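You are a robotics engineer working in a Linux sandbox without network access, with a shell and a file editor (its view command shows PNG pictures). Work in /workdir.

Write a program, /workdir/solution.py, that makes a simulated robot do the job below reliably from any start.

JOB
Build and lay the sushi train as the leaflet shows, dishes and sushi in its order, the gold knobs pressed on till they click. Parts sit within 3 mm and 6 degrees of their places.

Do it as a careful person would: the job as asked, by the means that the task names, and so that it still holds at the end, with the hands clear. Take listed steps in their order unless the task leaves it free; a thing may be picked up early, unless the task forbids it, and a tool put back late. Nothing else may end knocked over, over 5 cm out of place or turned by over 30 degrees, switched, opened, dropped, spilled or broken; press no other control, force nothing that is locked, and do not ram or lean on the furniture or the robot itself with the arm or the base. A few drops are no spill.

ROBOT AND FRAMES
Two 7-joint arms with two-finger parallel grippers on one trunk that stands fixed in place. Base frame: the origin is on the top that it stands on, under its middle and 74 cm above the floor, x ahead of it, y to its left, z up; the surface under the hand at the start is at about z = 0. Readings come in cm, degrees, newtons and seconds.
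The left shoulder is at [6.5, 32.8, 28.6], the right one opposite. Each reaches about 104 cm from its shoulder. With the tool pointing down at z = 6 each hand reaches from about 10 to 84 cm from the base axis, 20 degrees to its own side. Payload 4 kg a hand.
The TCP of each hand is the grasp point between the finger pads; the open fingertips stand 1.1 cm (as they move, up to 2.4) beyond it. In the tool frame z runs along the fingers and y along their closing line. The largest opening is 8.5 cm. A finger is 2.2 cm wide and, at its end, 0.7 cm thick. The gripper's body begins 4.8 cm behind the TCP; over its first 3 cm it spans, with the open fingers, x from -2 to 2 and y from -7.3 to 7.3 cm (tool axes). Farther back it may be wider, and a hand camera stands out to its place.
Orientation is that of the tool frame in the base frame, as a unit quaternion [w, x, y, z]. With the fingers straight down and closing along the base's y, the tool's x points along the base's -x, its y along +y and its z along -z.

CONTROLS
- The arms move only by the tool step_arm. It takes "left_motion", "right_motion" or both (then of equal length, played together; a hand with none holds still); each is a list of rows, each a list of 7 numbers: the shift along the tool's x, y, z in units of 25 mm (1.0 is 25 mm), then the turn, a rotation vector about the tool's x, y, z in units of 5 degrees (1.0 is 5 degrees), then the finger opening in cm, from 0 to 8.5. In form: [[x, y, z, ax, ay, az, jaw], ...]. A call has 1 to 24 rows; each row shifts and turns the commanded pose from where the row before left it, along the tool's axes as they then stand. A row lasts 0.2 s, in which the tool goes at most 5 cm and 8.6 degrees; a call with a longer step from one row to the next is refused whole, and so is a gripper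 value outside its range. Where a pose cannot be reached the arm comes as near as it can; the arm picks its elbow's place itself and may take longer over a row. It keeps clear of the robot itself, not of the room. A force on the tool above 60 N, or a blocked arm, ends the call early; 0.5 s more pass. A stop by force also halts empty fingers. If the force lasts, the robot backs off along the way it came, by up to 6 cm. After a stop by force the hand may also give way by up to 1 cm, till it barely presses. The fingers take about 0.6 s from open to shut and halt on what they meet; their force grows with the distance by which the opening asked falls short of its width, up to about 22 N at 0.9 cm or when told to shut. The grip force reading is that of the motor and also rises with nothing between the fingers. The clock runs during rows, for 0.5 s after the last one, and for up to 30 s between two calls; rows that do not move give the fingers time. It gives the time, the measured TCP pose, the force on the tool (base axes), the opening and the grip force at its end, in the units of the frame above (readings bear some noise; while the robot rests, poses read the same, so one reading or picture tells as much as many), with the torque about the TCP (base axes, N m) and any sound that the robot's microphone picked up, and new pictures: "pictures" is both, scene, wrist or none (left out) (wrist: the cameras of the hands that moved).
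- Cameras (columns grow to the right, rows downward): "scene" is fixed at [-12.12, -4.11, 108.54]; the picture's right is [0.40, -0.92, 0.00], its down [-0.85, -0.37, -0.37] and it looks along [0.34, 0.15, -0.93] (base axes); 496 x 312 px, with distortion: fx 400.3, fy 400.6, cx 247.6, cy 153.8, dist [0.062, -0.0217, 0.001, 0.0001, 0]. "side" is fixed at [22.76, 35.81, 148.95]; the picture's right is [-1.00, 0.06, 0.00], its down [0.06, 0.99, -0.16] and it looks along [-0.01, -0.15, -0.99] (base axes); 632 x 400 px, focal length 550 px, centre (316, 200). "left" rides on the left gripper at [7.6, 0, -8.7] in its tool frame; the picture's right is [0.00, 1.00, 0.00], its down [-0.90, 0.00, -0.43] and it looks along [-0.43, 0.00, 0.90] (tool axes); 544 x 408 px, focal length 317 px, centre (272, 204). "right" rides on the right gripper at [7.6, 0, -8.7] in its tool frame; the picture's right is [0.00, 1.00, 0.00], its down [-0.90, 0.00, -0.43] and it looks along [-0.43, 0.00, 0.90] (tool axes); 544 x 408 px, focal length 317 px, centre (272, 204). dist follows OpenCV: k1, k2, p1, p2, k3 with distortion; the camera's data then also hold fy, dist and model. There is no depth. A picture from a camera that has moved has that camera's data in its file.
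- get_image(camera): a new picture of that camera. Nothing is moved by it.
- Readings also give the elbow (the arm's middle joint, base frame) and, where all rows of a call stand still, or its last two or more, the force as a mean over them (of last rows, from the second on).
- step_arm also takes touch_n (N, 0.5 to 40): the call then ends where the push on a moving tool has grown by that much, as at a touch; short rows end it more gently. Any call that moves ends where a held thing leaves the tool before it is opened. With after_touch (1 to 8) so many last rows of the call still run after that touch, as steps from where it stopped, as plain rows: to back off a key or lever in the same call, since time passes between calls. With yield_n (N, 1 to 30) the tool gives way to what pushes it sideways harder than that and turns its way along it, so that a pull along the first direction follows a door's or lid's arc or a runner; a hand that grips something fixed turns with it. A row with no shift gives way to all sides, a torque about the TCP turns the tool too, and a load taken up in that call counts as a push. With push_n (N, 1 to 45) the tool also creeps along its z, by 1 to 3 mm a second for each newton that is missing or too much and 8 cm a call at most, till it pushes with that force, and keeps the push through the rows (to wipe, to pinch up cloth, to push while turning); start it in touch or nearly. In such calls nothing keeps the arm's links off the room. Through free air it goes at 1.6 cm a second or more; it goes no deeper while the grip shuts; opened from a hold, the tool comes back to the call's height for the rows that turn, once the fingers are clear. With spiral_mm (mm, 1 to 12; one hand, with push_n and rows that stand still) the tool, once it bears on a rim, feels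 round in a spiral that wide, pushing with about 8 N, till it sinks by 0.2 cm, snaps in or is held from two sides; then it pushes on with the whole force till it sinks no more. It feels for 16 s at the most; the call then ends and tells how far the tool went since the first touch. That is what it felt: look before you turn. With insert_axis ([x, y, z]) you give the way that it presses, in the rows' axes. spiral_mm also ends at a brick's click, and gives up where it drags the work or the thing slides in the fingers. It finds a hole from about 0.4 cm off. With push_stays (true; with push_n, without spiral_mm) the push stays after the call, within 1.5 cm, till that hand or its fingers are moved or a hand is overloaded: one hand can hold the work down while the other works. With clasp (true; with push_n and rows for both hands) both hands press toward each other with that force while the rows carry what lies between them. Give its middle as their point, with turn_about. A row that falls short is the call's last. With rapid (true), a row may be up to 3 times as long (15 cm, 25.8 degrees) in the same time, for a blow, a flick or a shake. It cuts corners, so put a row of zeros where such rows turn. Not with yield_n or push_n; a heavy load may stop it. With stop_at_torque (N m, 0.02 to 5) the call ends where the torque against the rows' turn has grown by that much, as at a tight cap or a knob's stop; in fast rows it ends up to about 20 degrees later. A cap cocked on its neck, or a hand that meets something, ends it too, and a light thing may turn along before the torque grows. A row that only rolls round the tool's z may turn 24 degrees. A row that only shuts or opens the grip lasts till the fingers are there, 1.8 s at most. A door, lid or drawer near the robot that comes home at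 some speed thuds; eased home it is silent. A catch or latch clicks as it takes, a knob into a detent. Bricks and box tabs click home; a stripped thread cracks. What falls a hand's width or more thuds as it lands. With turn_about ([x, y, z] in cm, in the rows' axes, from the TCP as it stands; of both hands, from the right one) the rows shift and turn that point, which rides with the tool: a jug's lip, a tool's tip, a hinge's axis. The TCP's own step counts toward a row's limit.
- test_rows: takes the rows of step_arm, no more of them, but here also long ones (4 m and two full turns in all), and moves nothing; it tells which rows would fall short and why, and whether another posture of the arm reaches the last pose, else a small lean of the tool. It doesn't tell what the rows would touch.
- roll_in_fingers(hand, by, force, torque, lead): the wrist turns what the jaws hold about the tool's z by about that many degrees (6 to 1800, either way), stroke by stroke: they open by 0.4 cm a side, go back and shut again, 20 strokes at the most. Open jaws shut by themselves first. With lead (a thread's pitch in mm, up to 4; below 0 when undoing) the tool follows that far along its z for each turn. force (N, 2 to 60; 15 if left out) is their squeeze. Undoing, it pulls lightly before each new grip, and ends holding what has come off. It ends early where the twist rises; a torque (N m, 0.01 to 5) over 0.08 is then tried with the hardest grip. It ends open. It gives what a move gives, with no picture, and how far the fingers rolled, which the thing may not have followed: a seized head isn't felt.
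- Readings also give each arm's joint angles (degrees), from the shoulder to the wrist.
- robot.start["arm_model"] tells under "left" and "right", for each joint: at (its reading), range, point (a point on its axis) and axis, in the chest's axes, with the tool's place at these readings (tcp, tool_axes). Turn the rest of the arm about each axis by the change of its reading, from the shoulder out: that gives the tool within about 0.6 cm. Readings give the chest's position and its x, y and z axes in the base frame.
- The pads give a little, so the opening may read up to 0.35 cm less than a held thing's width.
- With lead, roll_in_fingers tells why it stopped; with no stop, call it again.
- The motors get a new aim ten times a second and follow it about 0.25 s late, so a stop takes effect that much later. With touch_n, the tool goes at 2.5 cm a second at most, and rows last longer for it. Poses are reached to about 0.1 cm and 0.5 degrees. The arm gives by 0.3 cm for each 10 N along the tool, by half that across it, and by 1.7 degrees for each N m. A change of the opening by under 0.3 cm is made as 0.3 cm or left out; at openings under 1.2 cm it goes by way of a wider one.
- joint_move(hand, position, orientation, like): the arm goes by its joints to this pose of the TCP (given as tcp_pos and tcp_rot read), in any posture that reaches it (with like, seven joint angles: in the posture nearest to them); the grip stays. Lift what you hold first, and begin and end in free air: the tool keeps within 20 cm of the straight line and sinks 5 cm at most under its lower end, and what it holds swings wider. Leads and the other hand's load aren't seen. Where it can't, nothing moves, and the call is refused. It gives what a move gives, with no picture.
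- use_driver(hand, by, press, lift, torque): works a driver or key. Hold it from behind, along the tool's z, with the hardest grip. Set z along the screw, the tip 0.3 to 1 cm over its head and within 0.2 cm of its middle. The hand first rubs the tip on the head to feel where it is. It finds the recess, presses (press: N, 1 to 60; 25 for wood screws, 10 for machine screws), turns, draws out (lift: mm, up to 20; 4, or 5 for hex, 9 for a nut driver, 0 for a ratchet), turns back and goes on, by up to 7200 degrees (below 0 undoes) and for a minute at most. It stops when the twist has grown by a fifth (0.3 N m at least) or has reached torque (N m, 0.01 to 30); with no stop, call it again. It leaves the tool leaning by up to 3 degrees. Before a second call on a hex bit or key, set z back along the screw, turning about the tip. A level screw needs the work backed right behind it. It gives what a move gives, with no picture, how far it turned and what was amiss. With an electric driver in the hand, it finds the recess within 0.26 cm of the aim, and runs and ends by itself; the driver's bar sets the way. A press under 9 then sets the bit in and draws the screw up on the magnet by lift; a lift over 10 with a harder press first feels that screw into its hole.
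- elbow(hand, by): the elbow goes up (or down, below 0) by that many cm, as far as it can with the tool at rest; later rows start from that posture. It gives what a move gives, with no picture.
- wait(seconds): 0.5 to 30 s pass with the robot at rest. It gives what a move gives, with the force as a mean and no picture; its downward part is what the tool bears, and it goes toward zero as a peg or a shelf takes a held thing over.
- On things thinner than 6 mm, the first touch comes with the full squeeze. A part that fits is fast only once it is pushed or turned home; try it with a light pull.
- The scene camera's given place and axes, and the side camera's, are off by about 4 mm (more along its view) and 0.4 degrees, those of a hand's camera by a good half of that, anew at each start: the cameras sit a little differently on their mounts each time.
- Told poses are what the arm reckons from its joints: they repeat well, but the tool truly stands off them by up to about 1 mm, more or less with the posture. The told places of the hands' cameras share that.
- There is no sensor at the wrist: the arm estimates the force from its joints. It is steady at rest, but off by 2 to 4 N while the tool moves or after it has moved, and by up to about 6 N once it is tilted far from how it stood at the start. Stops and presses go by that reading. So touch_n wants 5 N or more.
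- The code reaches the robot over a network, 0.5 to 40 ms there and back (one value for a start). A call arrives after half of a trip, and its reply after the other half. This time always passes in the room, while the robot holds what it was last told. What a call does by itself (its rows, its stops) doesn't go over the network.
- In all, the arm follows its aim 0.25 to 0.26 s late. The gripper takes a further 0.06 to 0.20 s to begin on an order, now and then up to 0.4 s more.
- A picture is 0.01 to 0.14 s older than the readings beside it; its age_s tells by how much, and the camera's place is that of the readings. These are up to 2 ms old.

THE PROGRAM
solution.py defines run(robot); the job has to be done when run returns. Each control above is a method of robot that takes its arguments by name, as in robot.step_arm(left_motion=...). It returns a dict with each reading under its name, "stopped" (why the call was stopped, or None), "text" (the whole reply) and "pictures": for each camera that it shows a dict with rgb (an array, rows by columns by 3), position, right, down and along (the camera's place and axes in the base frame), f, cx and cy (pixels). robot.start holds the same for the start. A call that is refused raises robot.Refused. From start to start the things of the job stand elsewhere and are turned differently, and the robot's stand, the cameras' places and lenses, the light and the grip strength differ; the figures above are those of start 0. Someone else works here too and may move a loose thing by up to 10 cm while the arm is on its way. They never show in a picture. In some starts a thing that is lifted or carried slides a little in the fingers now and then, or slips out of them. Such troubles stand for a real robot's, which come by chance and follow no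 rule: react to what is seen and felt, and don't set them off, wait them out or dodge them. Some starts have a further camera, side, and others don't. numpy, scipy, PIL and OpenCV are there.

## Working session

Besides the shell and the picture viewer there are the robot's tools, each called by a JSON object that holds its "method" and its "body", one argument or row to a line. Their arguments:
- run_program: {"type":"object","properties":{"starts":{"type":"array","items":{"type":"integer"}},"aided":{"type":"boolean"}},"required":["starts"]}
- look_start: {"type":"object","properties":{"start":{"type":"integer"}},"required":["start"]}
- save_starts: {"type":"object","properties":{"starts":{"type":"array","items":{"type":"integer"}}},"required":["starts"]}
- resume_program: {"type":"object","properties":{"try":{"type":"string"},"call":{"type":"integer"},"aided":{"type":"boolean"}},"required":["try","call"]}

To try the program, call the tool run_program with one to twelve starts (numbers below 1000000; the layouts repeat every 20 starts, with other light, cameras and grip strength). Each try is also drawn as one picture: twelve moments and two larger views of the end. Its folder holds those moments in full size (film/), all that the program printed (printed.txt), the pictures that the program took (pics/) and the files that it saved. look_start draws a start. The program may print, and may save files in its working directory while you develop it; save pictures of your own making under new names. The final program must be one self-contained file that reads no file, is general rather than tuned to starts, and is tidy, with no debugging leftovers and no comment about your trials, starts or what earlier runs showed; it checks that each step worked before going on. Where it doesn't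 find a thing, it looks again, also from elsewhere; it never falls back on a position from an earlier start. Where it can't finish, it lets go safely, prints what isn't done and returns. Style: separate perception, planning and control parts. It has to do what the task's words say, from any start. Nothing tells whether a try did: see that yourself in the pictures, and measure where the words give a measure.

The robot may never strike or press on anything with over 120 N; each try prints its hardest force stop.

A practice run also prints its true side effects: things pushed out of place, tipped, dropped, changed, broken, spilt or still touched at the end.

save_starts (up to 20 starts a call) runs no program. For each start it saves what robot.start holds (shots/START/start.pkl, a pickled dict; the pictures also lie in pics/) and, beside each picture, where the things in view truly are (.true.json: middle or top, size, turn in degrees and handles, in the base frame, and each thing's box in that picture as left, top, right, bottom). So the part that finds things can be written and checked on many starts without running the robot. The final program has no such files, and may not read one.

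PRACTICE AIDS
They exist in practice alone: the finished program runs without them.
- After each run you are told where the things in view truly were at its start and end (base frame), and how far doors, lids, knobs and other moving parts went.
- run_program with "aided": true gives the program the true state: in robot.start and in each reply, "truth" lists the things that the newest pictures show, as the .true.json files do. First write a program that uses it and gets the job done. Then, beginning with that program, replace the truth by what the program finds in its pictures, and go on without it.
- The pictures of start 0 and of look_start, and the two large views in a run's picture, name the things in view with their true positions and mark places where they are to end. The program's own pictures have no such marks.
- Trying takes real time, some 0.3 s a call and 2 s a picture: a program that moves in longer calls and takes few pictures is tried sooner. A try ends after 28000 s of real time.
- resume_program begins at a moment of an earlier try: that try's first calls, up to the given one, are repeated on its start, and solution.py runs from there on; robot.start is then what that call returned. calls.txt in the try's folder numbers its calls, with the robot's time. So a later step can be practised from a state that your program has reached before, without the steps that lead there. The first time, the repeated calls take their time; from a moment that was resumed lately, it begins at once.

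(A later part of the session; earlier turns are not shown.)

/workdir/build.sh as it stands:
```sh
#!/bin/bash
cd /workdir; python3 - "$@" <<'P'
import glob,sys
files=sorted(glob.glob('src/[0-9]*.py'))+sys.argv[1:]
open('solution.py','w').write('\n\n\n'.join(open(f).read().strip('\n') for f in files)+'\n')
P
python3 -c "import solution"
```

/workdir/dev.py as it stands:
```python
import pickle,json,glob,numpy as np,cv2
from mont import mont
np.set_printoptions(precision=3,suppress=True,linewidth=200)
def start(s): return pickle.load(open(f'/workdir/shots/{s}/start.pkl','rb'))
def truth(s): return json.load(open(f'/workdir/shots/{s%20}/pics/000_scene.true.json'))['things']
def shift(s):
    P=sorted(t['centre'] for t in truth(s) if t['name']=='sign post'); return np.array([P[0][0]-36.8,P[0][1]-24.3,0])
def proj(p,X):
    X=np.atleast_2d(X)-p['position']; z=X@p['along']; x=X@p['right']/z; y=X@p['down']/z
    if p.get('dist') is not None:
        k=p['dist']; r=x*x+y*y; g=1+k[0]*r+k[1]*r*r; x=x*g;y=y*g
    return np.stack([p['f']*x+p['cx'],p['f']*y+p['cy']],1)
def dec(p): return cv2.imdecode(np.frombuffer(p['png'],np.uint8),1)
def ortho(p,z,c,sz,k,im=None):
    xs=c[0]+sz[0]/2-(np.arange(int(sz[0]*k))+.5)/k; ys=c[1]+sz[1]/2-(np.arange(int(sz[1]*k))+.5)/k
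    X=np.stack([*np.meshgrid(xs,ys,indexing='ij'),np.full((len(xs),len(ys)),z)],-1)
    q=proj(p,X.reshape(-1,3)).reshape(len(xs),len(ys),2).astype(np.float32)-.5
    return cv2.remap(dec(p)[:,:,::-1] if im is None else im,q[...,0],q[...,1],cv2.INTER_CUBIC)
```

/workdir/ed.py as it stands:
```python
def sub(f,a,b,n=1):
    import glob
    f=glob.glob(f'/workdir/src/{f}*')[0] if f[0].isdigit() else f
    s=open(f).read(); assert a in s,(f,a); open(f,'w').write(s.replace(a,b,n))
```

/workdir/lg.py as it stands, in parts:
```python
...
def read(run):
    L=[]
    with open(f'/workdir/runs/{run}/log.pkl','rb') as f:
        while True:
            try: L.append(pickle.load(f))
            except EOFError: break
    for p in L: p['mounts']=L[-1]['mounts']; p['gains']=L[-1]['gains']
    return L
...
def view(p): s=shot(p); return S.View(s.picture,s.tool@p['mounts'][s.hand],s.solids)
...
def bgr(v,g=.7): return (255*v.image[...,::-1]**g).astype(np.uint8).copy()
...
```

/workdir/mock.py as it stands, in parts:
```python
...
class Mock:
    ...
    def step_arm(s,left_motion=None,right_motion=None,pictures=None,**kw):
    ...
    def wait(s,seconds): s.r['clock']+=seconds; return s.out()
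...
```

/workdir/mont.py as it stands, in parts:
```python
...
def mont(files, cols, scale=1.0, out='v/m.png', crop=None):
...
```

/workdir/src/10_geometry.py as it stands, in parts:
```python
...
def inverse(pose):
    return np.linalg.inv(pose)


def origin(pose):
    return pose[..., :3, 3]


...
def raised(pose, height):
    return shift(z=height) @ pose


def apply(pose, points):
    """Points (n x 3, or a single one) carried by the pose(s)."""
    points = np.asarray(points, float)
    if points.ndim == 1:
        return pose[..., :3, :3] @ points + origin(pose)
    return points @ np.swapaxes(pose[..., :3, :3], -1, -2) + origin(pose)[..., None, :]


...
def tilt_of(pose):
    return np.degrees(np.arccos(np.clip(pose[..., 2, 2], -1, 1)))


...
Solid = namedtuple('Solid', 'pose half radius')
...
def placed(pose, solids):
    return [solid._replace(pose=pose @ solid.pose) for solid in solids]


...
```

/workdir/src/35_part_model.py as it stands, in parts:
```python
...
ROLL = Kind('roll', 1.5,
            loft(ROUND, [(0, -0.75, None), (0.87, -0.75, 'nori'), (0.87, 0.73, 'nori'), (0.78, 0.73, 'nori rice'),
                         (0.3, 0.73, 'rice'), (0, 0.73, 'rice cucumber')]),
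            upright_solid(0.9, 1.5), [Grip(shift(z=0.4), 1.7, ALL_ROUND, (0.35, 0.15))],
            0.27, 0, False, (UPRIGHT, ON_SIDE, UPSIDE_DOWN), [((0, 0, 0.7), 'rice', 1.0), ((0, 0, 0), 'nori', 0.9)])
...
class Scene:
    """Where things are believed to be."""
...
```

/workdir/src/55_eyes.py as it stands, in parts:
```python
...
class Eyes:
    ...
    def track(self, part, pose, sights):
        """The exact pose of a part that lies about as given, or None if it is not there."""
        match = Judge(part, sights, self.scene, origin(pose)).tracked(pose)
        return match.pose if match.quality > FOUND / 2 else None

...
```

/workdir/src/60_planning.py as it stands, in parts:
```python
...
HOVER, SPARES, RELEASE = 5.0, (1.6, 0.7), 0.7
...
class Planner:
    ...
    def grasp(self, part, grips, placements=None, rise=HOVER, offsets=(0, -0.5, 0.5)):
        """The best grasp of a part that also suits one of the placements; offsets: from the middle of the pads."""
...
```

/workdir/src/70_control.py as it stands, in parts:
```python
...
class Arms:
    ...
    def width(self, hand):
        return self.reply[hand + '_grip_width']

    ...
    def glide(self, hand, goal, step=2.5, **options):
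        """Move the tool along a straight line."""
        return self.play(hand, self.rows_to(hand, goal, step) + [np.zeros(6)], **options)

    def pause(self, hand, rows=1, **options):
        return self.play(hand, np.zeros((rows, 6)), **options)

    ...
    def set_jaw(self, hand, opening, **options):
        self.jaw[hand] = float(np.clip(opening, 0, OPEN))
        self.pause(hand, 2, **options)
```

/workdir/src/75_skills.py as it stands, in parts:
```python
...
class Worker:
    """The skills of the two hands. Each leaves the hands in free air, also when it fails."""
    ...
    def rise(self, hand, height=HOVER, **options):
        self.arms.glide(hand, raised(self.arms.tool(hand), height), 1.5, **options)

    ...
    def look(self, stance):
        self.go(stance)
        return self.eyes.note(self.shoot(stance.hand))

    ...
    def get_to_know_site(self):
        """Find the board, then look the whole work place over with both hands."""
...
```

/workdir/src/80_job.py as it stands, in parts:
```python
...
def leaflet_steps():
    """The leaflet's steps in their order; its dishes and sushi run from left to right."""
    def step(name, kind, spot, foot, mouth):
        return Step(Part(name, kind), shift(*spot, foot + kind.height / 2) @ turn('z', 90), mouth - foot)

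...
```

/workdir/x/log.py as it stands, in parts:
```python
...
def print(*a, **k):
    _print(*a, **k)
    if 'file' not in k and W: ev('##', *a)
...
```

```bash
cd /workdir && for r in runs/014_start{22,20,21,26,27,31,37,38} runs/013_start{5,23}; do echo "$r $(grep -A2 -e 'pick \(left\|right\) sleeve' -e 'pick roll' -e 'pick .* sushi' -e 'pick .* dish' $r/events.txt | awk '/pick/{n=$3 substr($4,1,2) substr($5,1,1)} /got/{printf "%s:%s/%s ", n,$3,$4}')"; done; grep -v '^ *$' runs/014_start27/events.txt | grep -B8 -A3 "no click" | cut -c1-150
```

```text
runs/014_start22 leftsll:1.71/24.4 rightsll:1.78/24.4 rightsll:1.78/24.0 reddir:3.57/23.8 reddir:3.6/24.1 bluedir:3.6/24.0 bluedir:3.6/24.1 whitedir:3.64/24.2 greendir:3.6/23.5 blackdir:3.53/24.5 eggsur:1.23/11.4 carrotsur:2.27/9.4 rollsur:1.5/3.9 beetrootsul:2.27/7.7 cucumbersur:1.19/14.7 
runs/014_start20 leftsll:1.72/19.0 rightsll:1.72/19.6 reddir:3.61/19.4 bluedir:3.56/18.3 bluedir:3.56/18.8 whitedir:3.61/18.7 greendir:3.56/18.4 blackdil:3.61/19.0 blackdir:3.61/18.6 eggsur:1.23/11.1 carrotsur:2.29/7.6 rollsur:1.52/3.3 beetrootsur:2.29/6.0 cucumbersur:1.23/11.6 
runs/014_start21 leftsll:1.72/18.5 rightsll:1.8/21.1 reddir:3.6/21.2 bluedil:3.6/24.0 whitedir:3.55/20.8 greendil:3.55/18.2 greendir:3.6/18.3 blackdir:3.6/24.0 blackdir:3.52/18.5 eggsur:1.24/12.3 carrotsul:2.28/8.6 rollsur:1.51/4.1 beetrootsur:2.24/8.4 cucumbersur:1.24/11.3 
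runs/014_start26 leftsll:1.8/21.7 rightsll:1.71/21.8 reddir:3.6/21.7 bluedil:3.53/21.0 whitedir:3.56/21.1 greendir:3.56/20.6 blackdil:3.6/21.5 blackdir:3.56/21.1 eggsur:1.24/6.0 carrotsur:2.29/4.3 rollsur:1.55/3.3 beetrootsul:2.29/5.1 cucumbersur:1.24/6.2 
runs/014_start27 leftsll:1.7/23.9 rightsll:1.78/32.8 reddir:3.51/25.0 reddir:3.59/32.0 bluedil:3.59/31.4 whitedir:3.59/32.0 greendir:3.59/31.6 greendil:3.55/32.1 blackdil:3.51/27.6 eggsur:1.26/11.9 carrotsur:2.26/12.2 
runs/014_start31 leftsll:1.8/20.9 leftsll:1.8/20.6 rightsll:1.76/21.3 reddir:3.6/19.9 bluedir:3.6/20.5 bluedir:3.52/20.1 whitedir:3.52/20.1 greendir:3.56/19.8 blackdir:3.56/20.6 eggsur:1.24/7.6 carrotsur:2.28/5.9 rollsur:1.56/2.4 beetrootsul:2.28/5.9 cucumbersur:2.28/6.5 cucumbersur:1.24/7.0 
runs/014_start37 leftsll:1.8/30.4 rightsll:1.8/29.1 rightsll:1.8/30.5 reddir:3.51/25.5 bluedir:3.57/33.7 whitedir:3.6/34.0 greendil:3.57/26.7 blackdil:3.6/34.3 blackdil:3.6/34.3 eggsur:2.25/11.9 eggsur:1.2/16.4 carrotsur:2.25/11.8 rollsur:1.47/5.2 rollsur:1.56/2.9 beetrootsur:1.23/15.8 beetrootsur:2.25/12.2 cucumbersur:2.25/11.6 cucumbersur:1.23/15.6 
runs/014_start38 leftsll:1.79/25.6 leftsll:1.76/25.3 rightsll:1.71/25.9 reddir:3.61/25.6 bluedil:3.61/26.2 whitedir:3.61/25.9 greendir:3.53/26.0 greendir:3.56/25.6 blackdil:3.53/25.6 blackdil:3.53/25.6 eggsur:2.27/10.2 eggsur:1.23/16.0 carrotsur:2.24/9.5 
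runs/013_start5 leftsll:1.77/26.2 rightsll:1.71/25.6 reddir:3.57/25.7 bluedil:3.6/25.8 whitedir:3.57/25.8 greendil:3.57/25.5 blackdil:3.6/25.6 eggsur:2.29/10.2 eggsur:1.25/15.1 carrotsur:2.29/9.8 rollsur:1.51/4.4 beetrootsul:2.23/8.2 cucumbersur:1.19/17.0 
runs/013_start23 leftsll:1.8/25.6 leftsll:1.72/21.7 rightsll:1.8/25.7 reddir:3.52/24.7 bluedir:3.56/26.1 whitedir:3.6/25.7 greendil:3.64/25.8 blackdir:3.56/24.8 eggsur:1.24/10.1 carrotsur:2.28/10.5 carrotsur:2.32/9.2 carrotsur:2.28/8.4 carrotsur:2.28/8.6 carrotsur:2.28/8.6 rollsur:1.52/4.2 rollsur:1.52/3.1 beetrootsur:2.24/8.1 cucumbersur:1.24/9.1 
 292.8    placed [ 0.05 -0.07] -0.1 q0.03 a6965 #43 True cpu35
 305.7 inspect left knob [13.8  20.67  2.8 ] 0 #45
 305.7 pick left knob left [13.8  20.67  2.8 ] tilt 0 lean 0 open 1.6 #46
 320.8    got 1.96 27.0
 326.1    hold [-0.27  0.3 ] -5.8 q 0.12 0.21 a2025 #49
 331.0    lower 0.03 F [-0.4, -1.1, 3.4]  
 332.7    lower 0.44 F [-1.2, 0.3, 12.0]  
 344.6    lower 0.88 F [-0.5, 1.5, 15.8]  
 347.6 ## a knob was pressed home, but no click was heard
 348.4    placed [-0.15 -0.06] 0.0 q0.46 a1045 #50 True cpu36
 348.4 pick right knob left [11.08  8.36  2.8 ] tilt 0 lean 0 open 1.6 #51
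 362.5    got 1.89 26.3
 369.1    hold [-0.23  0.27] -8.8 q -0.13 -0.05 a1991 #54
 374.1    lower -0.01 F [-0.1, 1.8, 1.6]  
 375.7    lower 0.39 F [-0.6, 1.0, 7.4]  
 387.0    lower 0.92 F [1.8, -0.2, 14.8]  
 390.2 ## a knob was pressed home, but no click was heard
 391.1    placed [ 0.04 -0.06] 0.0 q0.49 a1060 #55 True cpu37
 405.1 inspect red dish [ 15.82 -29.28   1.8 ] 63 #57
 405.1 pick red dish right [ 15.82 -29.28   1.8 ] tilt 63 lean 13 open 1.6 #58
```

```bash
cd /workdir && export OMP_NUM_THREADS=1 OPENBLAS_NUM_THREADS=1; cat > t19.py <<'E'
from lg import *
I=[]
for run,ks in (('014_start27',(103,104,105,106)),('014_start38',(120,121)),('014_start21',None),('014_start26',None),('014_start31',None)):
    L=read(run)
    ks=ks or [k for k,p in enumerate(L) if p['step']=='roll sushi'][:2]
    for k in ks:
        p=L[k]; im=cv2.getRectSubPix(bgr(view(p),.6),(170,170),(272,200.)); cv2.putText(im,f"{run[9:]} {k} w{p['width']}",(0,10),0,.38,(255,255,255)); I.append(im)
        print(run,k,p['tag'][:1],p['tool'][:3,3].round(2),p['width'],[(t['centre'],t['tilt']) for t in p['truth'] if 'roll' in t['name']])
mont(I,6,1.35)
E
python3 t19.py
```

```text
014_start27 103 ['pick'] [ 42.88 -40.55   9.91] 3.37 [([42.7, -40.5, 2.5], 0)]
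014_start27 104 ['pick'] [ 42.75 -40.53   4.95] 1.29 [([42.7, -40.5, 2.5], 0)]
014_start27 105 ['search'] [ 41.26 -41.05  18.16] 8.51 [([42.7, -40.5, 2.5], 0)]
014_start27 106 ['pick'] [ 42.81 -40.62   9.92] 3.29 [([42.7, -40.5, 2.5], 0)]
014_start38 120 ['pick'] [ 35.85 -30.18   9.94] 3.28 [([35.7, -30.3, 2.5], 0)]
014_start38 121 ['pick'] [ 35.81 -30.28   9.97] 3.33 [([35.7, -30.2, 2.5], 0)]
014_start21 99 ['pick'] [ 43.64 -40.89   9.97] 3.25 [([43.6, -40.8, 2.5], 0)]
014_start21 100 ['pick'] [ 43.58 -40.89   4.94] 1.51 [([43.7, -40.8, 2.5], 0)]
014_start26 103 ['pick'] [ 41.58 -43.94   9.9 ] 3.32 [([41.6, -43.8, 2.5], 0)]
014_start26 104 ['pick'] [ 41.66 -43.91   4.94] 1.55 [([41.6, -43.8, 2.5], 0)]
014_start31 103 ['pick'] [ 37.01 -41.42   9.98] 3.32 [([37.0, -41.4, 2.5], 0)]
014_start31 104 ['pick'] [ 37.08 -41.46   4.91] 1.56 [([37.1, -41.4, 2.5], 0)]
```

View /workdir/v/m.png

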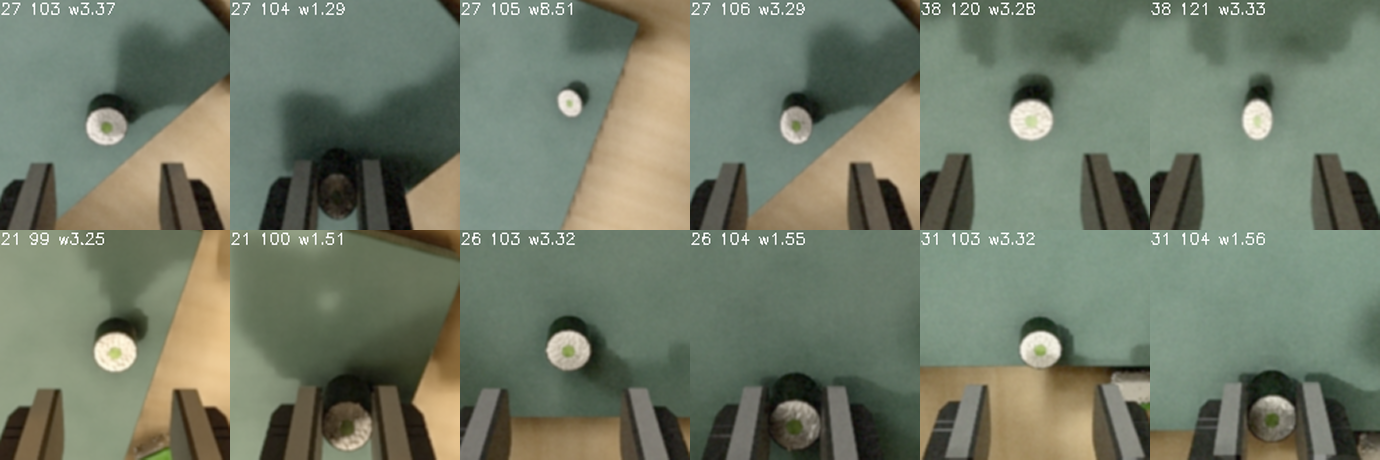

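```bash
cd /workdir && export OMP_NUM_THREADS=1 OPENBLAS_NUM_THREADS=1; for s in 22 20 21 26 27 31 37 38; do echo "== $s"; awk '/pick .* knob/{on=1} /dish/{on=0} on&&/lower|snap|no click/{printf "%s | ", substr($0,8)}' runs/014_start$s/events.txt | sed 's/  */ /g; s/lower //g; s/\[[^]]*, \([^],]*\)\]/\1/g; s/! step_arm None//g; s/## a knob was pressed home, but//g'; echo; done; cat > t20.py <<'E'
from lg import *
for s in (22,20,21,26,27,31,37,38):
    L=read(f'014_start{s}'); o=[]
    for k,p in enumerate(L):
        if p['tag'][:1]==['check_place'] and 'knob' in p['step'] or k==len(L)-1: o.append([t['centre'][2] for t in p['truth'] if 'knob' in t['name'] and t['centre'][2]>9])
    print(s,o)
print([t for t in L[-1]['truth'] if 'knob' in t['name']])
E
python3 t20.py
```

```text
== 22
 0.0 F 1.1 | 0.38 F 7.6 |  snap | 0.84 F 17.8 snap | -0.01 F -1.5 | 0.4 F 5.5 |  snap | 0.83 F 14.3 snap | 
== 20
 0.07 F 1.5 | 0.47 F 11.6 |  snap | 0.82 F 17.8 snap | 0.03 F 0.4 | 0.42 F 7.9 |  snap | 0.84 F 15.2 snap | 
== 21
 0.04 F 1.8 | 0.42 F 9.3 |  snap | 0.85 F 15.6 snap | 0.04 F 1.6 | 0.46 F 7.0 |  snap | 0.86 F 14.8 snap | 
== 26
 0.04 F -0.4 | 0.42 F 4.6 |  snap | 0.82 F 13.4 snap | 0.02 F 0.0 | 0.44 F 6.5 | 0.92 F 12.7 |  no click was heard | 
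== 27
 0.03 F 3.4 | 0.44 F 12.0 | 0.88 F 15.8 |  no click was heard | -0.01 F 1.6 | 0.39 F 7.4 | 0.92 F 14.8 |  no click was heard | 
== 31
 0.06 F 0.3 | 0.36 F 6.5 |  snap | 0.82 F 12.0 snap | 0.1 F 3.5 | 0.52 F 9.7 |  snap | 0.82 F 13.9 snap | 
== 37
 0.07 F 1.1 | 0.47 F 12.7 |  snap | 0.85 F 15.2 snap | 0.13 F 2.8 | 0.41 F 9.9 | 0.87 F 15.7 |  no click was heard | 
== 38
 0.02 F -0.8 | 0.38 F 6.6 | 0.9 F 10.9 |  no click was heard | 0.01 F 1.6 | 0.41 F 9.9 |  snap | 0.84 F 16.6 snap | 
22 [[], [], []]
20 [[16.4], [16.4, 16.4], [16.4]]
21 [[], [], []]
26 [[], [], []]
27 [[], [16.5], []]
31 [[16.4], [16.4], []]
37 [[], [], []]
38 [[], [], []]
[]
```

```bash
cd /workdir && export OMP_NUM_THREADS=1 OPENBLAS_NUM_THREADS=1; cat > t21.py <<'E'
from lg import *
import glob
def tname(n):
    w=n.split()
    return {'flask':'flask','post':'sign post','sleeve':'sleeve','sign':'sushi sign','knob':'knob','dish':w[0]+' footed','sushi':'roll' if w[0]=='roll' else w[0]}[w[-1]]
def true_of(p,n,near):
    T=[t for t in p['truth'] or [] if tname(n) in t['name']]
    t=min(T,key=lambda t:np.linalg.norm(t['centre']-near),default=None)
    return t if t is not None and np.linalg.norm(t['centre']-near)<5 else None
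if __name__=='__main__':
  for run in sys.argv[1:]:
    L=read(run); first=None; n=0; D=[]
    for k,p in enumerate(L):
        if not p['held'] or p['held'][1]!=p['hand']: first=None; continue
        pose=p['tool']@p['held'][2]; t=true_of(p,p['held'][0],S.origin(pose))
        if t is None: continue
        d=(t['centre']-S.origin(pose))@p['tool'][:3,:3]; tl=S.tilt_of(pose); dt=t['tilt']-(min(tl,180-tl) if 'sleeve' in p['held'][0] else tl); n+=1; D.append(d)
        if first is None: first=(d,dt)
        if np.abs(d-first[0]).max()>.2 or abs(abs(dt)-abs(first[1]))>3 or np.abs(d).max()>.3: print(run,k,p['tag'][0],p['held'][0],'d',d.round(2),'first',first[0].round(2),'tilt %.0f (%.0f first) of %.0f'%(dt,first[1],tl))
    print(run,n,np.mean(D,0).round(2),np.std(D,0).round(2))
E
python3 t21.py 014_start{24,22,20,21,26,27,31,37,38}
```

```text
014_start24 15 [-0.02 -0.01 -0.03] [0.06 0.03 0.05]
014_start22 60 [-0.02  0.01 -0.04] [0.07 0.05 0.06]
014_start20 60 [-0.02 -0.01 -0.05] [0.05 0.03 0.06]
014_start21 54 [ 0.01 -0.   -0.02] [0.06 0.05 0.05]
014_start26 51 [ 0.03 -0.01 -0.03] [0.07 0.04 0.05]
014_start27 49 [-0.02 -0.01 -0.04] [0.06 0.04 0.07]
014_start31 60 [ 0.02  0.01 -0.04] [0.08 0.05 0.06]
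014_start37 85 pick black dish d [-0.21  0.02 -0.38] first [-0.21  0.02 -0.38] tilt 8 (8 first) of 54
014_start37 86 set_upright black dish d [-0.25 -0.06 -0.3 ] first [-0.21  0.02 -0.38] tilt 8 (8 first) of 54
014_start37 66 [-0.05 -0.02 -0.02] [0.11 0.06 0.09]
014_start38 54 [-0.03 -0.01 -0.02] [0.07 0.04 0.04]
```

```bash
cd /workdir && export OMP_NUM_THREADS=1 OPENBLAS_NUM_THREADS=1; grep -B2 -A5 "missed the black" runs/014_start22/events.txt | cut -c1-140;  grep -B3 -A4 "not where" runs/014_start20/events.txt| cut -c1-140; grep -B2 -A4 "not where" runs/014_start38/events.txt| cut -c1-140; head -12 runs/014_start38/events.txt | cut -c1-150; grep -B1 -A3 "little off" runs/014_start37/events.txt| cut -c1-140; cat > t22.py <<'E'
from t21 import *
for run in sys.argv[1:]:
    L=read(run); last={}
    for k,p in enumerate(L):
        for t in p['truth'] or []:
            n=t['name']
            if any(w in n for w in ('post',)): continue
            if n in last and np.linalg.norm(np.subtract(t['centre'],last[n][1]))>.35 and not any(q['held'] and tname(q['held'][0]) in n for q in L[last[n][0]:k+1]): print(run,n,last[n],'->',k,t['centre'],t['tilt'],p['tag'][:1],p['step'])
            last[n]=(k,t['centre'],t['tilt'])
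E
python3 t22.py 014_start{24,22,20,21,26,27,31,37,38} 013_start{5,23,24}
```

```text
 693.3 inspect black dish [-14.61 -10.39   2.35] 0 #95
 693.3 pick black dish right [-14.61 -10.39   2.35] tilt 0 lean 10 open 1.6 #96
 707.2 ## black dish: the fingers missed the black dish
 710.0 ## black dish: the black dish is not where it was seen
 710.0 search ['black dish'] #98
 710.0 pick black dish right [-11.6  -16.6    2.35] tilt 0 lean 10 open 1.6 #98
 722.7    got 3.53 24.5
 733.1    hold [-0.11  0.03] 2.1 q 0.49 0.53 a5206 #101
  48.5 site [33.91  5.88 -0.  ] -0.42 [('blue dish', 31), ('black dish', 63)]
  48.5 pick soy flask right [-11.95   6.62   3.5 ] tilt 0 lean 0 open 1.6 #10
  69.3 ## soy flask: the soy flask is not where it was seen
  69.3 search ['soy flask'] #11
  69.3 pick soy flask right [-10.54  15.49   3.5 ] tilt 0 lean 0 open 1.6 #11
  80.5    got 1.96 19.0
  84.5    hold [-0.36  0.01] -0.8 q -0.44 -0.39 a5702 #14
 372.2    placed [ 0.06 -0.04] -0.5 q-0.07 a7101 #53 True cpu42
 372.2 pick left knob left [10.75 10.88  2.8 ] tilt 0 lean 0 open 1.6 #54
 381.1 ## left knob: the left knob is not where it was seen
 381.1 search ['left knob'] #55
 381.1 pick left knob left [11.28  4.21  2.8 ] tilt 0 lean 0 open 1.6 #55
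 392.9    got 1.88 34.2
 400.0    hold [-0.29  0.32] -6.1 q 0.08 0.18 a2112 #58
  47.7 site [33.89 -3.97 -0.  ] -0.54 [('soy flask', 90), ('left sleeve', 90), ('green dish', 30), ('black dish', 77), ('egg sushi', 90)]
  65.3 inspect soy flask [-11.59  42.79   0.99] 90 #11
  65.3 pick soy flask left [-11.59  42.79   0.99] tilt 90 lean 40 open 1.6 #12
  80.8    got 1.96 26.0
  83.6 ## soy flask: joint_move was refused: it found no way there; nothing moved
  83.6 ## soy flask: joint_move was refused: it found no way there; nothing moved
  83.6 ## soy flask: joint_move was refused: it found no way there; nothing moved
  83.6 ## soy flask: joint_move was refused: it found no way there; nothing moved
  83.6 ## soy flask: joint_move was refused: it found no way there; nothing moved
  96.7    hold [ 0.13 -0.02] 2.1 q 0.78 0.82 a4746 #15
 102.2    lower 0.51 F [-1.3, 3.6, -0.4] stop 
 105.7 pick soy flask left [-11.03  20.99   3.5 ] tilt 0 lean 10 open 1.6 #16
1052.5 pick cucumber sushi right [  2.99 -35.     2.5 ] tilt 0 lean 0 open 1.6 #135
1059.2 ## cucumber sushi: the cucumber sushi is a little off from where it was seen
1059.2 pick cucumber sushi right [  3.47 -35.76   2.5 ] tilt 0 lean 0 open 1.6 #136
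1070.5    got 1.23 15.6
1077.1    hold [0.01 0.03] 0.2 q 0.00 0.00 a0 #139
014_start22 black footed dish (96, [19.2, -4.4, 2.4], 0) -> 97 [22.1, -11.0, 2.4] 0 ['inspect'] black dish
014_start20 mini soy flask (9, [22.0, 12.5, 3.5], 0) -> 10 [23.4, 21.4, 3.5] 0 ['pick'] soy flask
```

```bash
cd /workdir && export OMP_NUM_THREADS=1 OPENBLAS_NUM_THREADS=1; awk '$2>890 && $2<913' runs/014_start37/calls.txt; ls runs/014_start37/film; ls runs/014_start37/pics | tail -3; cat > t23.py <<'E'
from lg import *
L=read('014_start37')
for k in range(109,116):
    p=L[k]; sol=[S.Solid(*s) for s in p['solids']]; up=sol[-6]; el=S.apply(up.pose,[0,0,up.half[2]-up.radius])
    print(k,p['tag'][:2],p['clock'],p['tool'][:3,3].round(1),'z',p['tool'][:3,2].round(2),'x',p['tool'][:3,0].round(2),'elbow',el.round(1))
print(p['board'][:3,3],p['leaflet'][:3,3])
for w in S.placed(p['board'],S.WALLS): print(S.origin(w.pose)-w.half,S.origin(w.pose)+w.half)
E
python3 t23.py
```

```text
408 890.9 s step_arm
409 892.7 s step_arm
410 893.6 s step_arm
411 897.8 s joint_move
412 900.5 s joint_move
413 902.2 s joint_move
414 910.6 s joint_move
415 911.5 s step_arm
00_0s.png
01_40s.png
02_85s.png
03_138s.png
04_195s.png
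05_270s.png
06_376s.png
07_518s.png
08_717s.png
09_838s.png
10_981s.png
11_1089s.png
558_right.png
563_right.json
563_right.png
109 ['inspect'] 860.6 [ 44.8 -25.8   7.8] z [ 0.07 -0.06 -1.  ] x [ 0.77 -0.64  0.09] elbow [ 24.2 -20.8  64.5]
110 ['inspect'] 866.0 [ 45.2 -27.5   7.9] z [ 0.22  0.18 -0.96] x [-0.73 -0.62 -0.29] elbow [ 25.2 -33.1  66.1]
111 ['pick', 'set_upright'] 884.5 [ 47.5 -26.9   7.9] z [-0.5  -0.01 -0.86] x [ 0.86  0.02 -0.5 ] elbow [ 40.7 -39.5  51.4]
112 ['pick', 'set_upright'] 890.9 [ 47.4 -26.8   2.9] z [-0.5  -0.01 -0.87] x [ 0.86  0.02 -0.5 ] elbow [ 42.4 -39.2  48.8]
113 ['set_upright'] 893.6 [ 47.3 -26.8   7.8] z [-0.5  -0.01 -0.86] x [ 0.86  0.02 -0.5 ] elbow [ 40.7 -39.6  51.4]
114 ['carry', 'set_down'] 911.5 [ 40.  -24.7   9.8] z [-0.   -0.64 -0.77] x [ 0.   -0.77  0.64] elbow [22.2 -9.6 59.6]
115 ['pick', 'fit'] 926.3 [ 39.9 -26.1   9.9] z [-0. -0. -1.] x [-0.97 -0.26  0.  ] elbow [ 21.  -21.8  66.3]
[28.99  0.9  -0.  ] [48.19  3.9  -0.  ]
[-71.04 -88.1  -50.  ] [128.96 -68.1  150.  ]
[  70.99 -149.11  -50.  ] [ 90.99 150.89 150.  ]
[  37.19 -149.11   61.5 ] [ 97.19 150.89 161.5 ]
```

View /workdir/runs/014_start37/film.png

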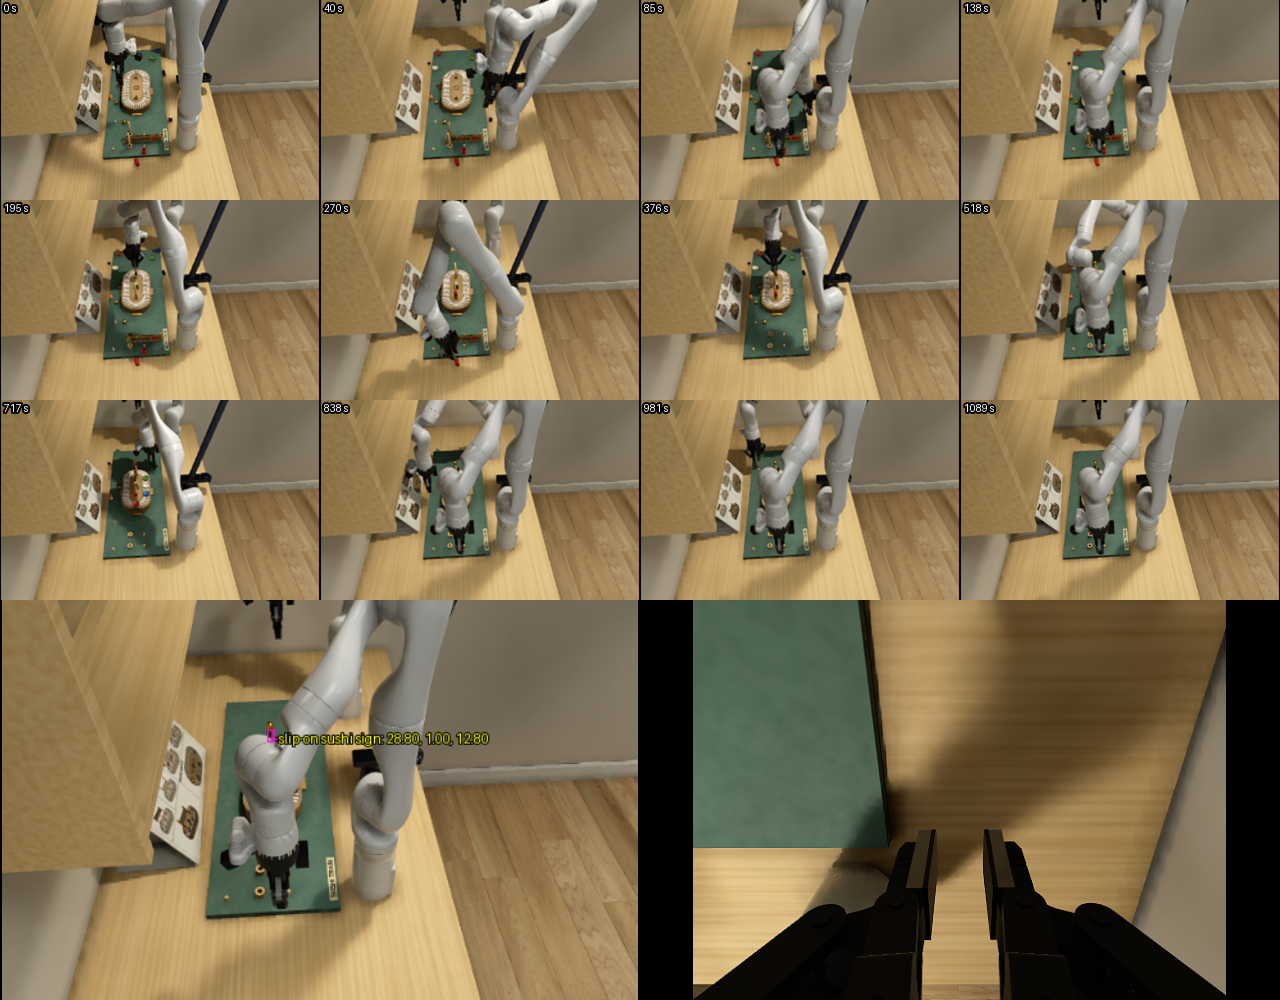

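```bash
cd /workdir && export OMP_NUM_THREADS=1 OPENBLAS_NUM_THREADS=1
cat > x/e7.py <<'E'
def run(robot):
    scene, steps = Scene(), leaflet_steps()
    scene.parts = [step.part for step in steps]
    w = Worker(robot, scene); w.get_to_know_site(); a = w.arms
    part = next(p for p in scene.parts if p.kind is ROLL)
    g = w.planner.grasp(part, ROLL.grips); h = g.hand
    a.set_jaw(h, g.opening); s = w.look(g.hover)
    pose = w.eyes.track(part, raised(g.hover.tool, -HOVER) @ g.hold, [s]); tool = pose @ inverse(g.hold)
    a.glide(h, raised(tool, 3), 1.5); a.glide(h, tool, .4, touch_n=7)
    def J(*xs):
        out = []
        for x in xs:
            a.set_jaw(h, x); r = f"{x}:{a.width(h)}/{a.reply[h + '_gripper_force']}"
            if x < 1.66:
                a.pause(h, 2); r += f",{a.width(h)}/{a.reply[h + '_gripper_force']}"
            out.append(r + ('!' if a.reply['stopped'] else ''))
        print(' '.join(out))
    J(1.95, 1.62); J(2.4, 1.88, 1.56); J(2.4, 1.82, 1.5); J(2.4, 1.76, 1.44); J(3.3, 1.56); J(3.3, 1.5); J(3.3, 1.43); J(3.3, 1.43); J(2.4, 1.65, 1.33)
    a.set_jaw(h, 3.3); w.rise(h)
E
./build.sh x/e7.py
```

```text
(no output)
```

{"method": "run_program", "body": {
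  "starts": [27,38,7,20]
}}

```text
start 27: the program ran to its end; ended at 102 s after 60 calls; force stops 0; side effects: train seaweed broken; picture: runs/015_start27/film.png
truly, at the start (base frame, cm): mini soy flask middle [17.7, -4.4, 1.8], turned -116.0 degrees; sign post middle [36.8, 30.5, 7.1], turned -90.0 degrees; red post sleeve middle [32.1, 25.5, 3.2], turned -74.0 degrees; sign post middle [36.8, 24.3, 7.1], turned -90.0 degrees; red post sleeve middle [30.5, 36.7, 1.5], turned -41.0 degrees; slip-on sushi sign middle [47.2, 27.6, 4.0], turned 49.0 degrees; red footed dish middle [49.5, -33.4, 1.7], turned -67.0 degrees; egg nigiri middle [29.5, -40.9, 2.5], turned 114.0 degrees; blue footed dish middle [22.7, 8.4, 2.4], turned -179.0 degrees; carrot nigiri middle [45.5, -1.3, 2.5], turned 168.0 degrees; white footed dish middle [44.9, -11.3, 2.4], turned -170.0 degrees; seaweed roll middle [42.7, -40.5, 2.5], turned -96.0 degrees; green footed dish middle [18.1, -42.9, 1.7], turned 32.0 degrees; beetroot nigiri middle [36.0, -25.8, 2.5], turned 31.0 degrees; black footed dish middle [21.5, -21.2, 2.4], turned -118.0 degrees; cucumber nigiri middle [41.6, -31.5, 2.5], turned -30.0 degrees
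truly, at the end (base frame, cm): mini soy flask middle [17.7, -4.4, 1.8], turned -116.0 degrees; sign post middle [36.8, 30.5, 7.1], turned -90.0 degrees; red post sleeve middle [32.1, 25.5, 3.2], turned -74.0 degrees; sign post middle [36.8, 24.3, 7.1], turned -90.0 degrees; red post sleeve middle [30.5, 36.7, 1.5], turned -41.0 degrees; slip-on sushi sign middle [47.2, 27.6, 4.0], turned 49.0 degrees; red footed dish middle [49.5, -33.4, 1.7], turned -66.0 degrees; egg nigiri middle [29.5, -40.9, 2.5], turned 114.0 degrees; blue footed dish middle [22.7, 8.4, 2.4], turned -179.0 degrees; carrot nigiri middle [45.5, -1.3, 2.5], turned 168.0 degrees; white footed dish middle [44.9, -11.3, 2.4], turned -170.0 degrees; seaweed roll middle [42.7, -40.5, 2.5], turned -95.0 degrees; green footed dish middle [18.1, -42.9, 1.7], turned 31.0 degrees; beetroot nigiri middle [36.0, -25.8, 2.5], turned 31.0 degrees; black footed dish middle [21.5, -21.2, 2.4], turned -118.0 degrees; cucumber nigiri middle [41.6, -31.5, 2.5], turned -30.0 degrees
1.95:1.96/0.1 1.62:1.55/0.1,1.55/0.0
2.4:2.37/0.1 1.88:1.89/0.1 1.56:1.59/0.1,1.59/0.0
2.4:2.37/0.1 1.82:1.81/0.1 1.5:1.52/0.5,1.52/0.5
2.4:2.41/0.1 1.76:1.81/0.1 1.44:1.44/0.7,1.44/0.8
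3.3:3.33/0.1 1.56:1.52/0.2,1.52/0.0
3.3:3.33/0.0 1.5:1.52/0.1,1.52/0.1
3.3:3.33/0.0 1.43:1.48/1.0,1.48/0.9
3.3:3.37/0.1 1.43:1.48/0.4,1.48/0.3
2.4:2.37/0.0 1.65:1.66/0.0,1.66/0.1 1.33:1.37/1.3,1.37/2.3

start 38: the program ran to its end; ended at 105 s after 60 calls; force stops 0; side effects: train seaweed broken; picture: runs/015_start38/film.png
truly, at the start (base frame, cm): mini soy flask middle [22.3, 38.8, 1.0], turned 10.0 degrees; sign post middle [36.8, 30.5, 7.1], turned -90.0 degrees; red post sleeve middle [33.3, 28.1, 3.2], turned 116.0 degrees; sign post middle [36.8, 24.3, 7.1], turned -90.0 degrees; red post sleeve middle [39.0, 38.5, 0.9], turned 161.0 degrees; slip-on sushi sign middle [44.8, 26.4, 4.0], turned 77.0 degrees; red footed dish middle [45.0, -30.7, 2.4], turned -5.0 degrees; egg nigiri middle [43.2, -44.1, 0.6], turned 0.0 degrees; blue footed dish middle [16.5, -30.9, 0.7], turned -63.0 degrees; carrot nigiri middle [40.6, -24.0, 2.5], turned -109.0 degrees; white footed dish middle [32.8, -24.5, 2.4], turned -90.0 degrees; seaweed roll middle [35.7, -30.3, 2.5], turned -129.0 degrees; green footed dish middle [21.9, -44.3, 1.1], turned 23.0 degrees; beetroot nigiri middle [45.4, -11.3, 2.5], turned -62.0 degrees; black footed dish middle [18.1, -18.6, 1.7], turned 93.0 degrees; cucumber nigiri middle [38.6, -38.4, 2.5], turned -130.0 degrees
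truly, at the end (base frame, cm): mini soy flask middle [22.3, 38.8, 1.0], turned 10.0 degrees; sign post middle [36.8, 30.5, 7.1], turned -90.0 degrees; red post sleeve middle [33.3, 28.1, 3.2], turned 116.0 degrees; sign post middle [36.8, 24.3, 7.1], turned -90.0 degrees; red post sleeve middle [39.0, 38.5, 0.9], turned 161.0 degrees; slip-on sushi sign middle [44.8, 26.4, 4.0], turned 77.0 degrees; red footed dish middle [45.0, -30.7, 2.4], turned -5.0 degrees; egg nigiri middle [43.2, -44.1, 0.6], turned 0.0 degrees; blue footed dish middle [16.5, -30.9, 0.7], turned -63.0 degrees; carrot nigiri middle [40.6, -24.0, 2.5], turned -109.0 degrees; white footed dish middle [32.8, -24.5, 2.4], turned -90.0 degrees; seaweed roll middle [35.7, -30.4, 2.5], turned -129.0 degrees; green footed dish middle [21.9, -44.3, 1.1], turned 23.0 degrees; beetroot nigiri middle [45.4, -11.3, 2.5], turned -62.0 degrees; black footed dish middle [18.1, -18.6, 1.7], turned 93.0 degrees; cucumber nigiri middle [38.6, -38.4, 2.5], turned -130.0 degrees
1.95:1.93/0.0 1.62:1.68/1.0,1.68/0.7
2.4:2.35/0.0 1.88:1.85/0.1 1.56:1.6/1.0,1.65/2.0
2.4:2.41/0.0 1.82:1.79/0.1 1.5:1.6/2.7,1.6/3.0
2.4:2.35/0.1 1.76:1.79/0.7 1.44:1.51/4.1,1.51/5.4
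3.3:3.28/0.0 1.56:1.57/0.1,1.57/0.0
3.3:3.28/0.1 1.5:1.48/0.1,1.48/0.0
3.3:3.28/0.0 1.43:1.43/0.0,1.43/0.0
3.3:3.25/0.0 1.43:1.43/0.1,1.43/0.1
2.4:2.35/0.1 1.65:1.65/0.0,1.65/0.0 1.33:1.37/0.0,1.37/0.1

start 7: the program ran to its end; ended at 101 s after 60 calls; force stops 0; side effects: none; picture: runs/015_start7/film.png
truly, at the start (base frame, cm): mini soy flask middle [17.7, -4.4, 1.8], turned -116.0 degrees; sign post middle [36.8, 30.5, 7.1], turned -90.0 degrees; red post sleeve middle [32.1, 25.5, 3.2], turned -74.0 degrees; sign post middle [36.8, 24.3, 7.1], turned -90.0 degrees; red post sleeve middle [30.5, 36.7, 1.5], turned -41.0 degrees; slip-on sushi sign middle [47.2, 27.6, 4.0], turned 49.0 degrees; red footed dish middle [49.5, -33.4, 1.7], turned -67.0 degrees; egg nigiri middle [29.5, -40.9, 2.5], turned 114.0 degrees; blue footed dish middle [22.7, 8.4, 2.4], turned -179.0 degrees; carrot nigiri middle [45.5, -1.3, 2.5], turned 168.0 degrees; white footed dish middle [44.9, -11.3, 2.4], turned -170.0 degrees; seaweed roll middle [42.7, -40.5, 2.5], turned -96.0 degrees; green footed dish middle [18.1, -42.9, 1.7], turned 32.0 degrees; beetroot nigiri middle [36.0, -25.8, 2.5], turned 31.0 degrees; black footed dish middle [21.5, -21.2, 2.4], turned -118.0 degrees; cucumber nigiri middle [41.6, -31.5, 2.5], turned -30.0 degrees
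truly, at the end (base frame, cm): mini soy flask middle [17.7, -4.4, 1.8], turned -116.0 degrees; sign post middle [36.8, 30.5, 7.1], turned -90.0 degrees; red post sleeve middle [32.1, 25.5, 3.2], turned -74.0 degrees; sign post middle [36.8, 24.3, 7.1], turned -90.0 degrees; red post sleeve middle [30.5, 36.7, 1.5], turned -41.0 degrees; slip-on sushi sign middle [47.2, 27.6, 4.0], turned 49.0 degrees; red footed dish middle [49.5, -33.4, 1.7], turned -67.0 degrees; egg nigiri middle [29.5, -40.9, 2.5], turned 114.0 degrees; blue footed dish middle [22.7, 8.4, 2.4], turned -179.0 degrees; carrot nigiri middle [45.5, -1.3, 2.5], turned 168.0 degrees; white footed dish middle [44.9, -11.3, 2.4], turned -170.0 degrees; seaweed roll middle [38.5, -33.6, 2.5], turned -92.0 degrees; green footed dish middle [18.1, -42.9, 1.7], turned 31.0 degrees; beetroot nigiri middle [36.0, -25.8, 2.5], turned 31.0 degrees; black footed dish middle [21.5, -21.2, 2.4], turned -118.0 degrees; cucumber nigiri middle [41.6, -31.5, 2.5], turned -30.0 degrees
1.95:1.93/0.1 1.62:1.6/0.0,1.6/0.0
2.4:2.4/0.0 1.88:1.93/0.2 1.56:1.6/0.0,1.6/0.1
2.4:2.4/0.1 1.82:1.8/0.1 1.5:1.52/0.0,1.52/0.0
2.4:2.4/0.2 1.76:1.8/0.0 1.44:1.4/0.0,1.4/0.1
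3.3:3.33/0.1 1.56:1.6/0.0,1.6/0.0
3.3:3.33/0.0 1.5:1.52/0.1,1.52/0.1
3.3:3.33/0.0 1.43:1.4/0.0,1.4/0.1
3.3:3.33/0.0 1.43:1.4/0.0,1.4/0.0
2.4:2.4/0.1 1.65:1.6/0.0,1.6/0.1 1.33:1.32/0.1,1.32/0.0

start 20: the program ran to its end; ended at 108 s after 60 calls; force stops 0; side effects: train seaweed broken; picture: runs/015_start20/film.png
truly, at the start (base frame, cm): mini soy flask middle [22.0, 12.5, 3.5], turned 50.0 degrees; sign post middle [36.8, 40.5, 7.1], turned -90.0 degrees; red post sleeve middle [40.2, 43.0, 3.2], turned 179.0 degrees; sign post middle [36.8, 34.3, 7.1], turned -90.0 degrees; red post sleeve middle [33.7, 44.8, 3.2], turned 67.0 degrees; slip-on sushi sign middle [46.1, 43.0, 4.0], turned -104.0 degrees; red footed dish middle [31.9, -26.0, 2.4], turned 104.0 degrees; egg nigiri middle [38.8, -21.7, 2.5], turned -145.0 degrees; blue footed dish middle [17.5, -0.4, 1.1], turned -70.0 degrees; carrot nigiri middle [46.7, -7.0, 2.5], turned 169.0 degrees; white footed dish middle [37.8, -14.7, 2.4], turned -131.0 degrees; seaweed roll middle [48.4, -28.8, 2.5], turned -65.0 degrees; green footed dish middle [24.3, -14.0, 2.4], turned -7.0 degrees; beetroot nigiri middle [43.9, -16.0, 2.5], turned -13.0 degrees; black footed dish middle [18.1, -18.9, 1.7], turned -149.0 degrees; cucumber nigiri middle [43.5, -28.9, 2.5], turned 76.0 degrees
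truly, at the end (base frame, cm): mini soy flask middle [22.0, 12.5, 3.5], turned 50.0 degrees; sign post middle [36.8, 40.5, 7.1], turned -90.0 degrees; red post sleeve middle [40.2, 43.0, 3.2], turned 179.0 degrees; sign post middle [36.8, 34.3, 7.1], turned -90.0 degrees; red post sleeve middle [33.7, 44.8, 3.2], turned 67.0 degrees; slip-on sushi sign middle [46.1, 43.0, 4.0], turned -104.0 degrees; red footed dish middle [31.9, -26.0, 2.4], turned 104.0 degrees; egg nigiri middle [38.8, -21.7, 2.5], turned -145.0 degrees; blue footed dish middle [17.5, -0.4, 1.1], turned -70.0 degrees; carrot nigiri middle [46.7, -7.0, 2.5], turned 169.0 degrees; white footed dish middle [37.8, -14.7, 2.4], turned -131.0 degrees; seaweed roll middle [48.4, -28.8, 2.5], turned -65.0 degrees; green footed dish middle [24.3, -14.0, 2.4], turned -7.0 degrees; beetroot nigiri middle [43.9, -16.0, 2.5], turned -13.0 degrees; black footed dish middle [18.1, -18.9, 1.7], turned -150.0 degrees; cucumber nigiri middle [43.5, -28.9, 2.5], turned 76.0 degrees
1.95:1.96/0.0 1.62:1.56/8.2,1.72/2.2!
2.4:2.4/0.0 1.88:1.87/0.1 1.56:1.61/0.0,1.61/0.1
2.4:2.4/0.1 1.82:1.8/0.0 1.5:1.52/0.6,1.52/0.1
2.4:2.4/0.0 1.76:1.8/0.0 1.44:1.43/1.3,1.43/0.9
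3.3:3.32/0.1 1.56:1.52/0.0,1.52/0.0
3.3:3.32/0.0 1.5:1.52/0.1,1.52/0.1
3.3:3.32/0.0 1.43:1.43/0.4,1.43/0.6
3.3:3.32/0.3 1.43:1.47/0.6,1.47/0.6
2.4:2.35/0.0 1.65:1.65/0.1,1.65/0.1 1.33:1.23/22.2,1.28/0.1!
```

```bash
cd /workdir && export OMP_NUM_THREADS=1 OPENBLAS_NUM_THREADS=1; cat > x/e8.py <<'E'
import time
def run(robot):
    h = 'right'; Z = lambda j, x=0: [[x, 0, 0, 0, 0, 0, j]]
    r = robot.step_arm(right_motion=Z(3.3)); print(sorted(r)); print(r['text'])
    for name, k in (('test_rows', dict(right_motion=Z(3.3))), ('get_image', dict(camera='right')), ('wait', dict(seconds=.5))):
        r = getattr(robot, name)(**k); print(name, [x for x in r if 'left' not in x], r.get('clock'), r['text'][:200])
    for seq in ((1.95, 1.62, 1.33, 3.3, 1.43, 1.95, 1.62, 1.3, 1.62, 1.5, 1.4, 1.3, 1.62, 1.45, 1.62),):
        for j in seq:
            r = robot.step_arm(right_motion=Z(j, .02)); o = [(r['clock'], r['right_grip_width'], r['right_gripper_force'])]
            for _ in range(2):
                r = robot.wait(seconds=.5); o.append((r['right_grip_width'], r['right_gripper_force']))
            print(j, *o)
E
./build.sh x/e8.py; cat x/e6.py | head -40; cat runs/011_start0/printed.txt | head -30
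```

```text
SURVEY = (('left', -12, 33), ('left', 10, 33), ('left', -13, 4), ('left', 13, 9), ('right', 13, -9), ('right', 10, -33), ('right', -12, -30))


def run(robot):
    truth = robot.start['truth']
    n = [k for k in range(20) if any(np.allclose(json.load(open(f'/workdir/shots/{k}/pics/000_scene.true.json'))['things'][0]['centre'], t['centre'], atol=.11) and 'flask' in t['name'] for t in truth)][0]
    truth = json.load(open(f'/workdir/shots/{n}/pics/000_scene.true.json'))['things']
    P = sorted(t['centre'] for t in truth if t['name'] == 'sign post')
    d = Dev(robot, (P[0][0] - 3, P[0][1] - 28.3), truth); a = d.arms; sc = d.scene
    for p, t in zip(sc.parts, truth):
        if t['tilt'] > 45 and p.kind is SIGN: p.pose = p.pose @ turn('x', 90)
    for g in HANDS:
        d.mount[g] = calibrate_camera([d.look(g, 'start', False)])
    for g in HANDS:
        T = a.tool(g)
        if T[2, 3] > 24: a.glide(g, moved_to(T, [*T[:2, 3], 24]), 4)
    d.park('right')
    rng = np.random.default_rng(n)
    for h in HANDS:
        for g, x, y in SURVEY:
            if g == h:
                try:
                    d.go(d.plan.viewpoint(apply(sc.board, [x, y, 1.7]), 29, (h,), 8, (160, 180, 200))); d.look(h, 'survey')
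                except Setback as e: print(x, y, e)
        a.set_jaw(h, 4)
        mine = [(p, t) for p, t in zip(sc.parts, truth) if (p.pose[1, 3] > sc.board[1, 3]) == (h == 'left')]
        hard = [m for m in mine if m[1]['tilt'] > 3 or m[0].kind is SIGN]
        easy = [m for m in mine if not any(m[0] is k[0] for k in hard)]
        for p, t in sorted(hard + [easy[k] for k in rng.permutation(len(easy))[:(2 if h == 'left' else 4)]], key=lambda m: m[0].pose[1, 3] * SIDE[h]):
            try:
                c = origin(p.pose); d.go(d.plan.viewpoint(c, 17 + 4 * (p.kind in (SIGN, POST)), (h,), 25, without=p)); v = d.look(h, p.name)
                if t['tilt'] > 3:
                    d.go(d.plan.viewpoint(c, 17 + 4 * (p.kind is SIGN), (h,), 35, apart=[c - origin(v.camera)], without=p)); d.look(h, p.name)
            except Setback as e: print(p.name, e)
        if h == 'left': d.park(h)
roll sq 0.12 w 1.69 gf 0.1 | w 1.69 gf 0.0 [(array([ 0.06,  0.04, -3.93]), 0)]
egg sq 0.1 w 1.25 gf 1.0 | w 1.25 gf 0.9 [(array([ 0.1 ,  0.1 , -0.01]), 0)]
beet sq 0.1 w 2.29 gf 0.8 | w 2.29 gf 1.3 [(array([ 0.04, -0.01,  0.04]), 0)]
```

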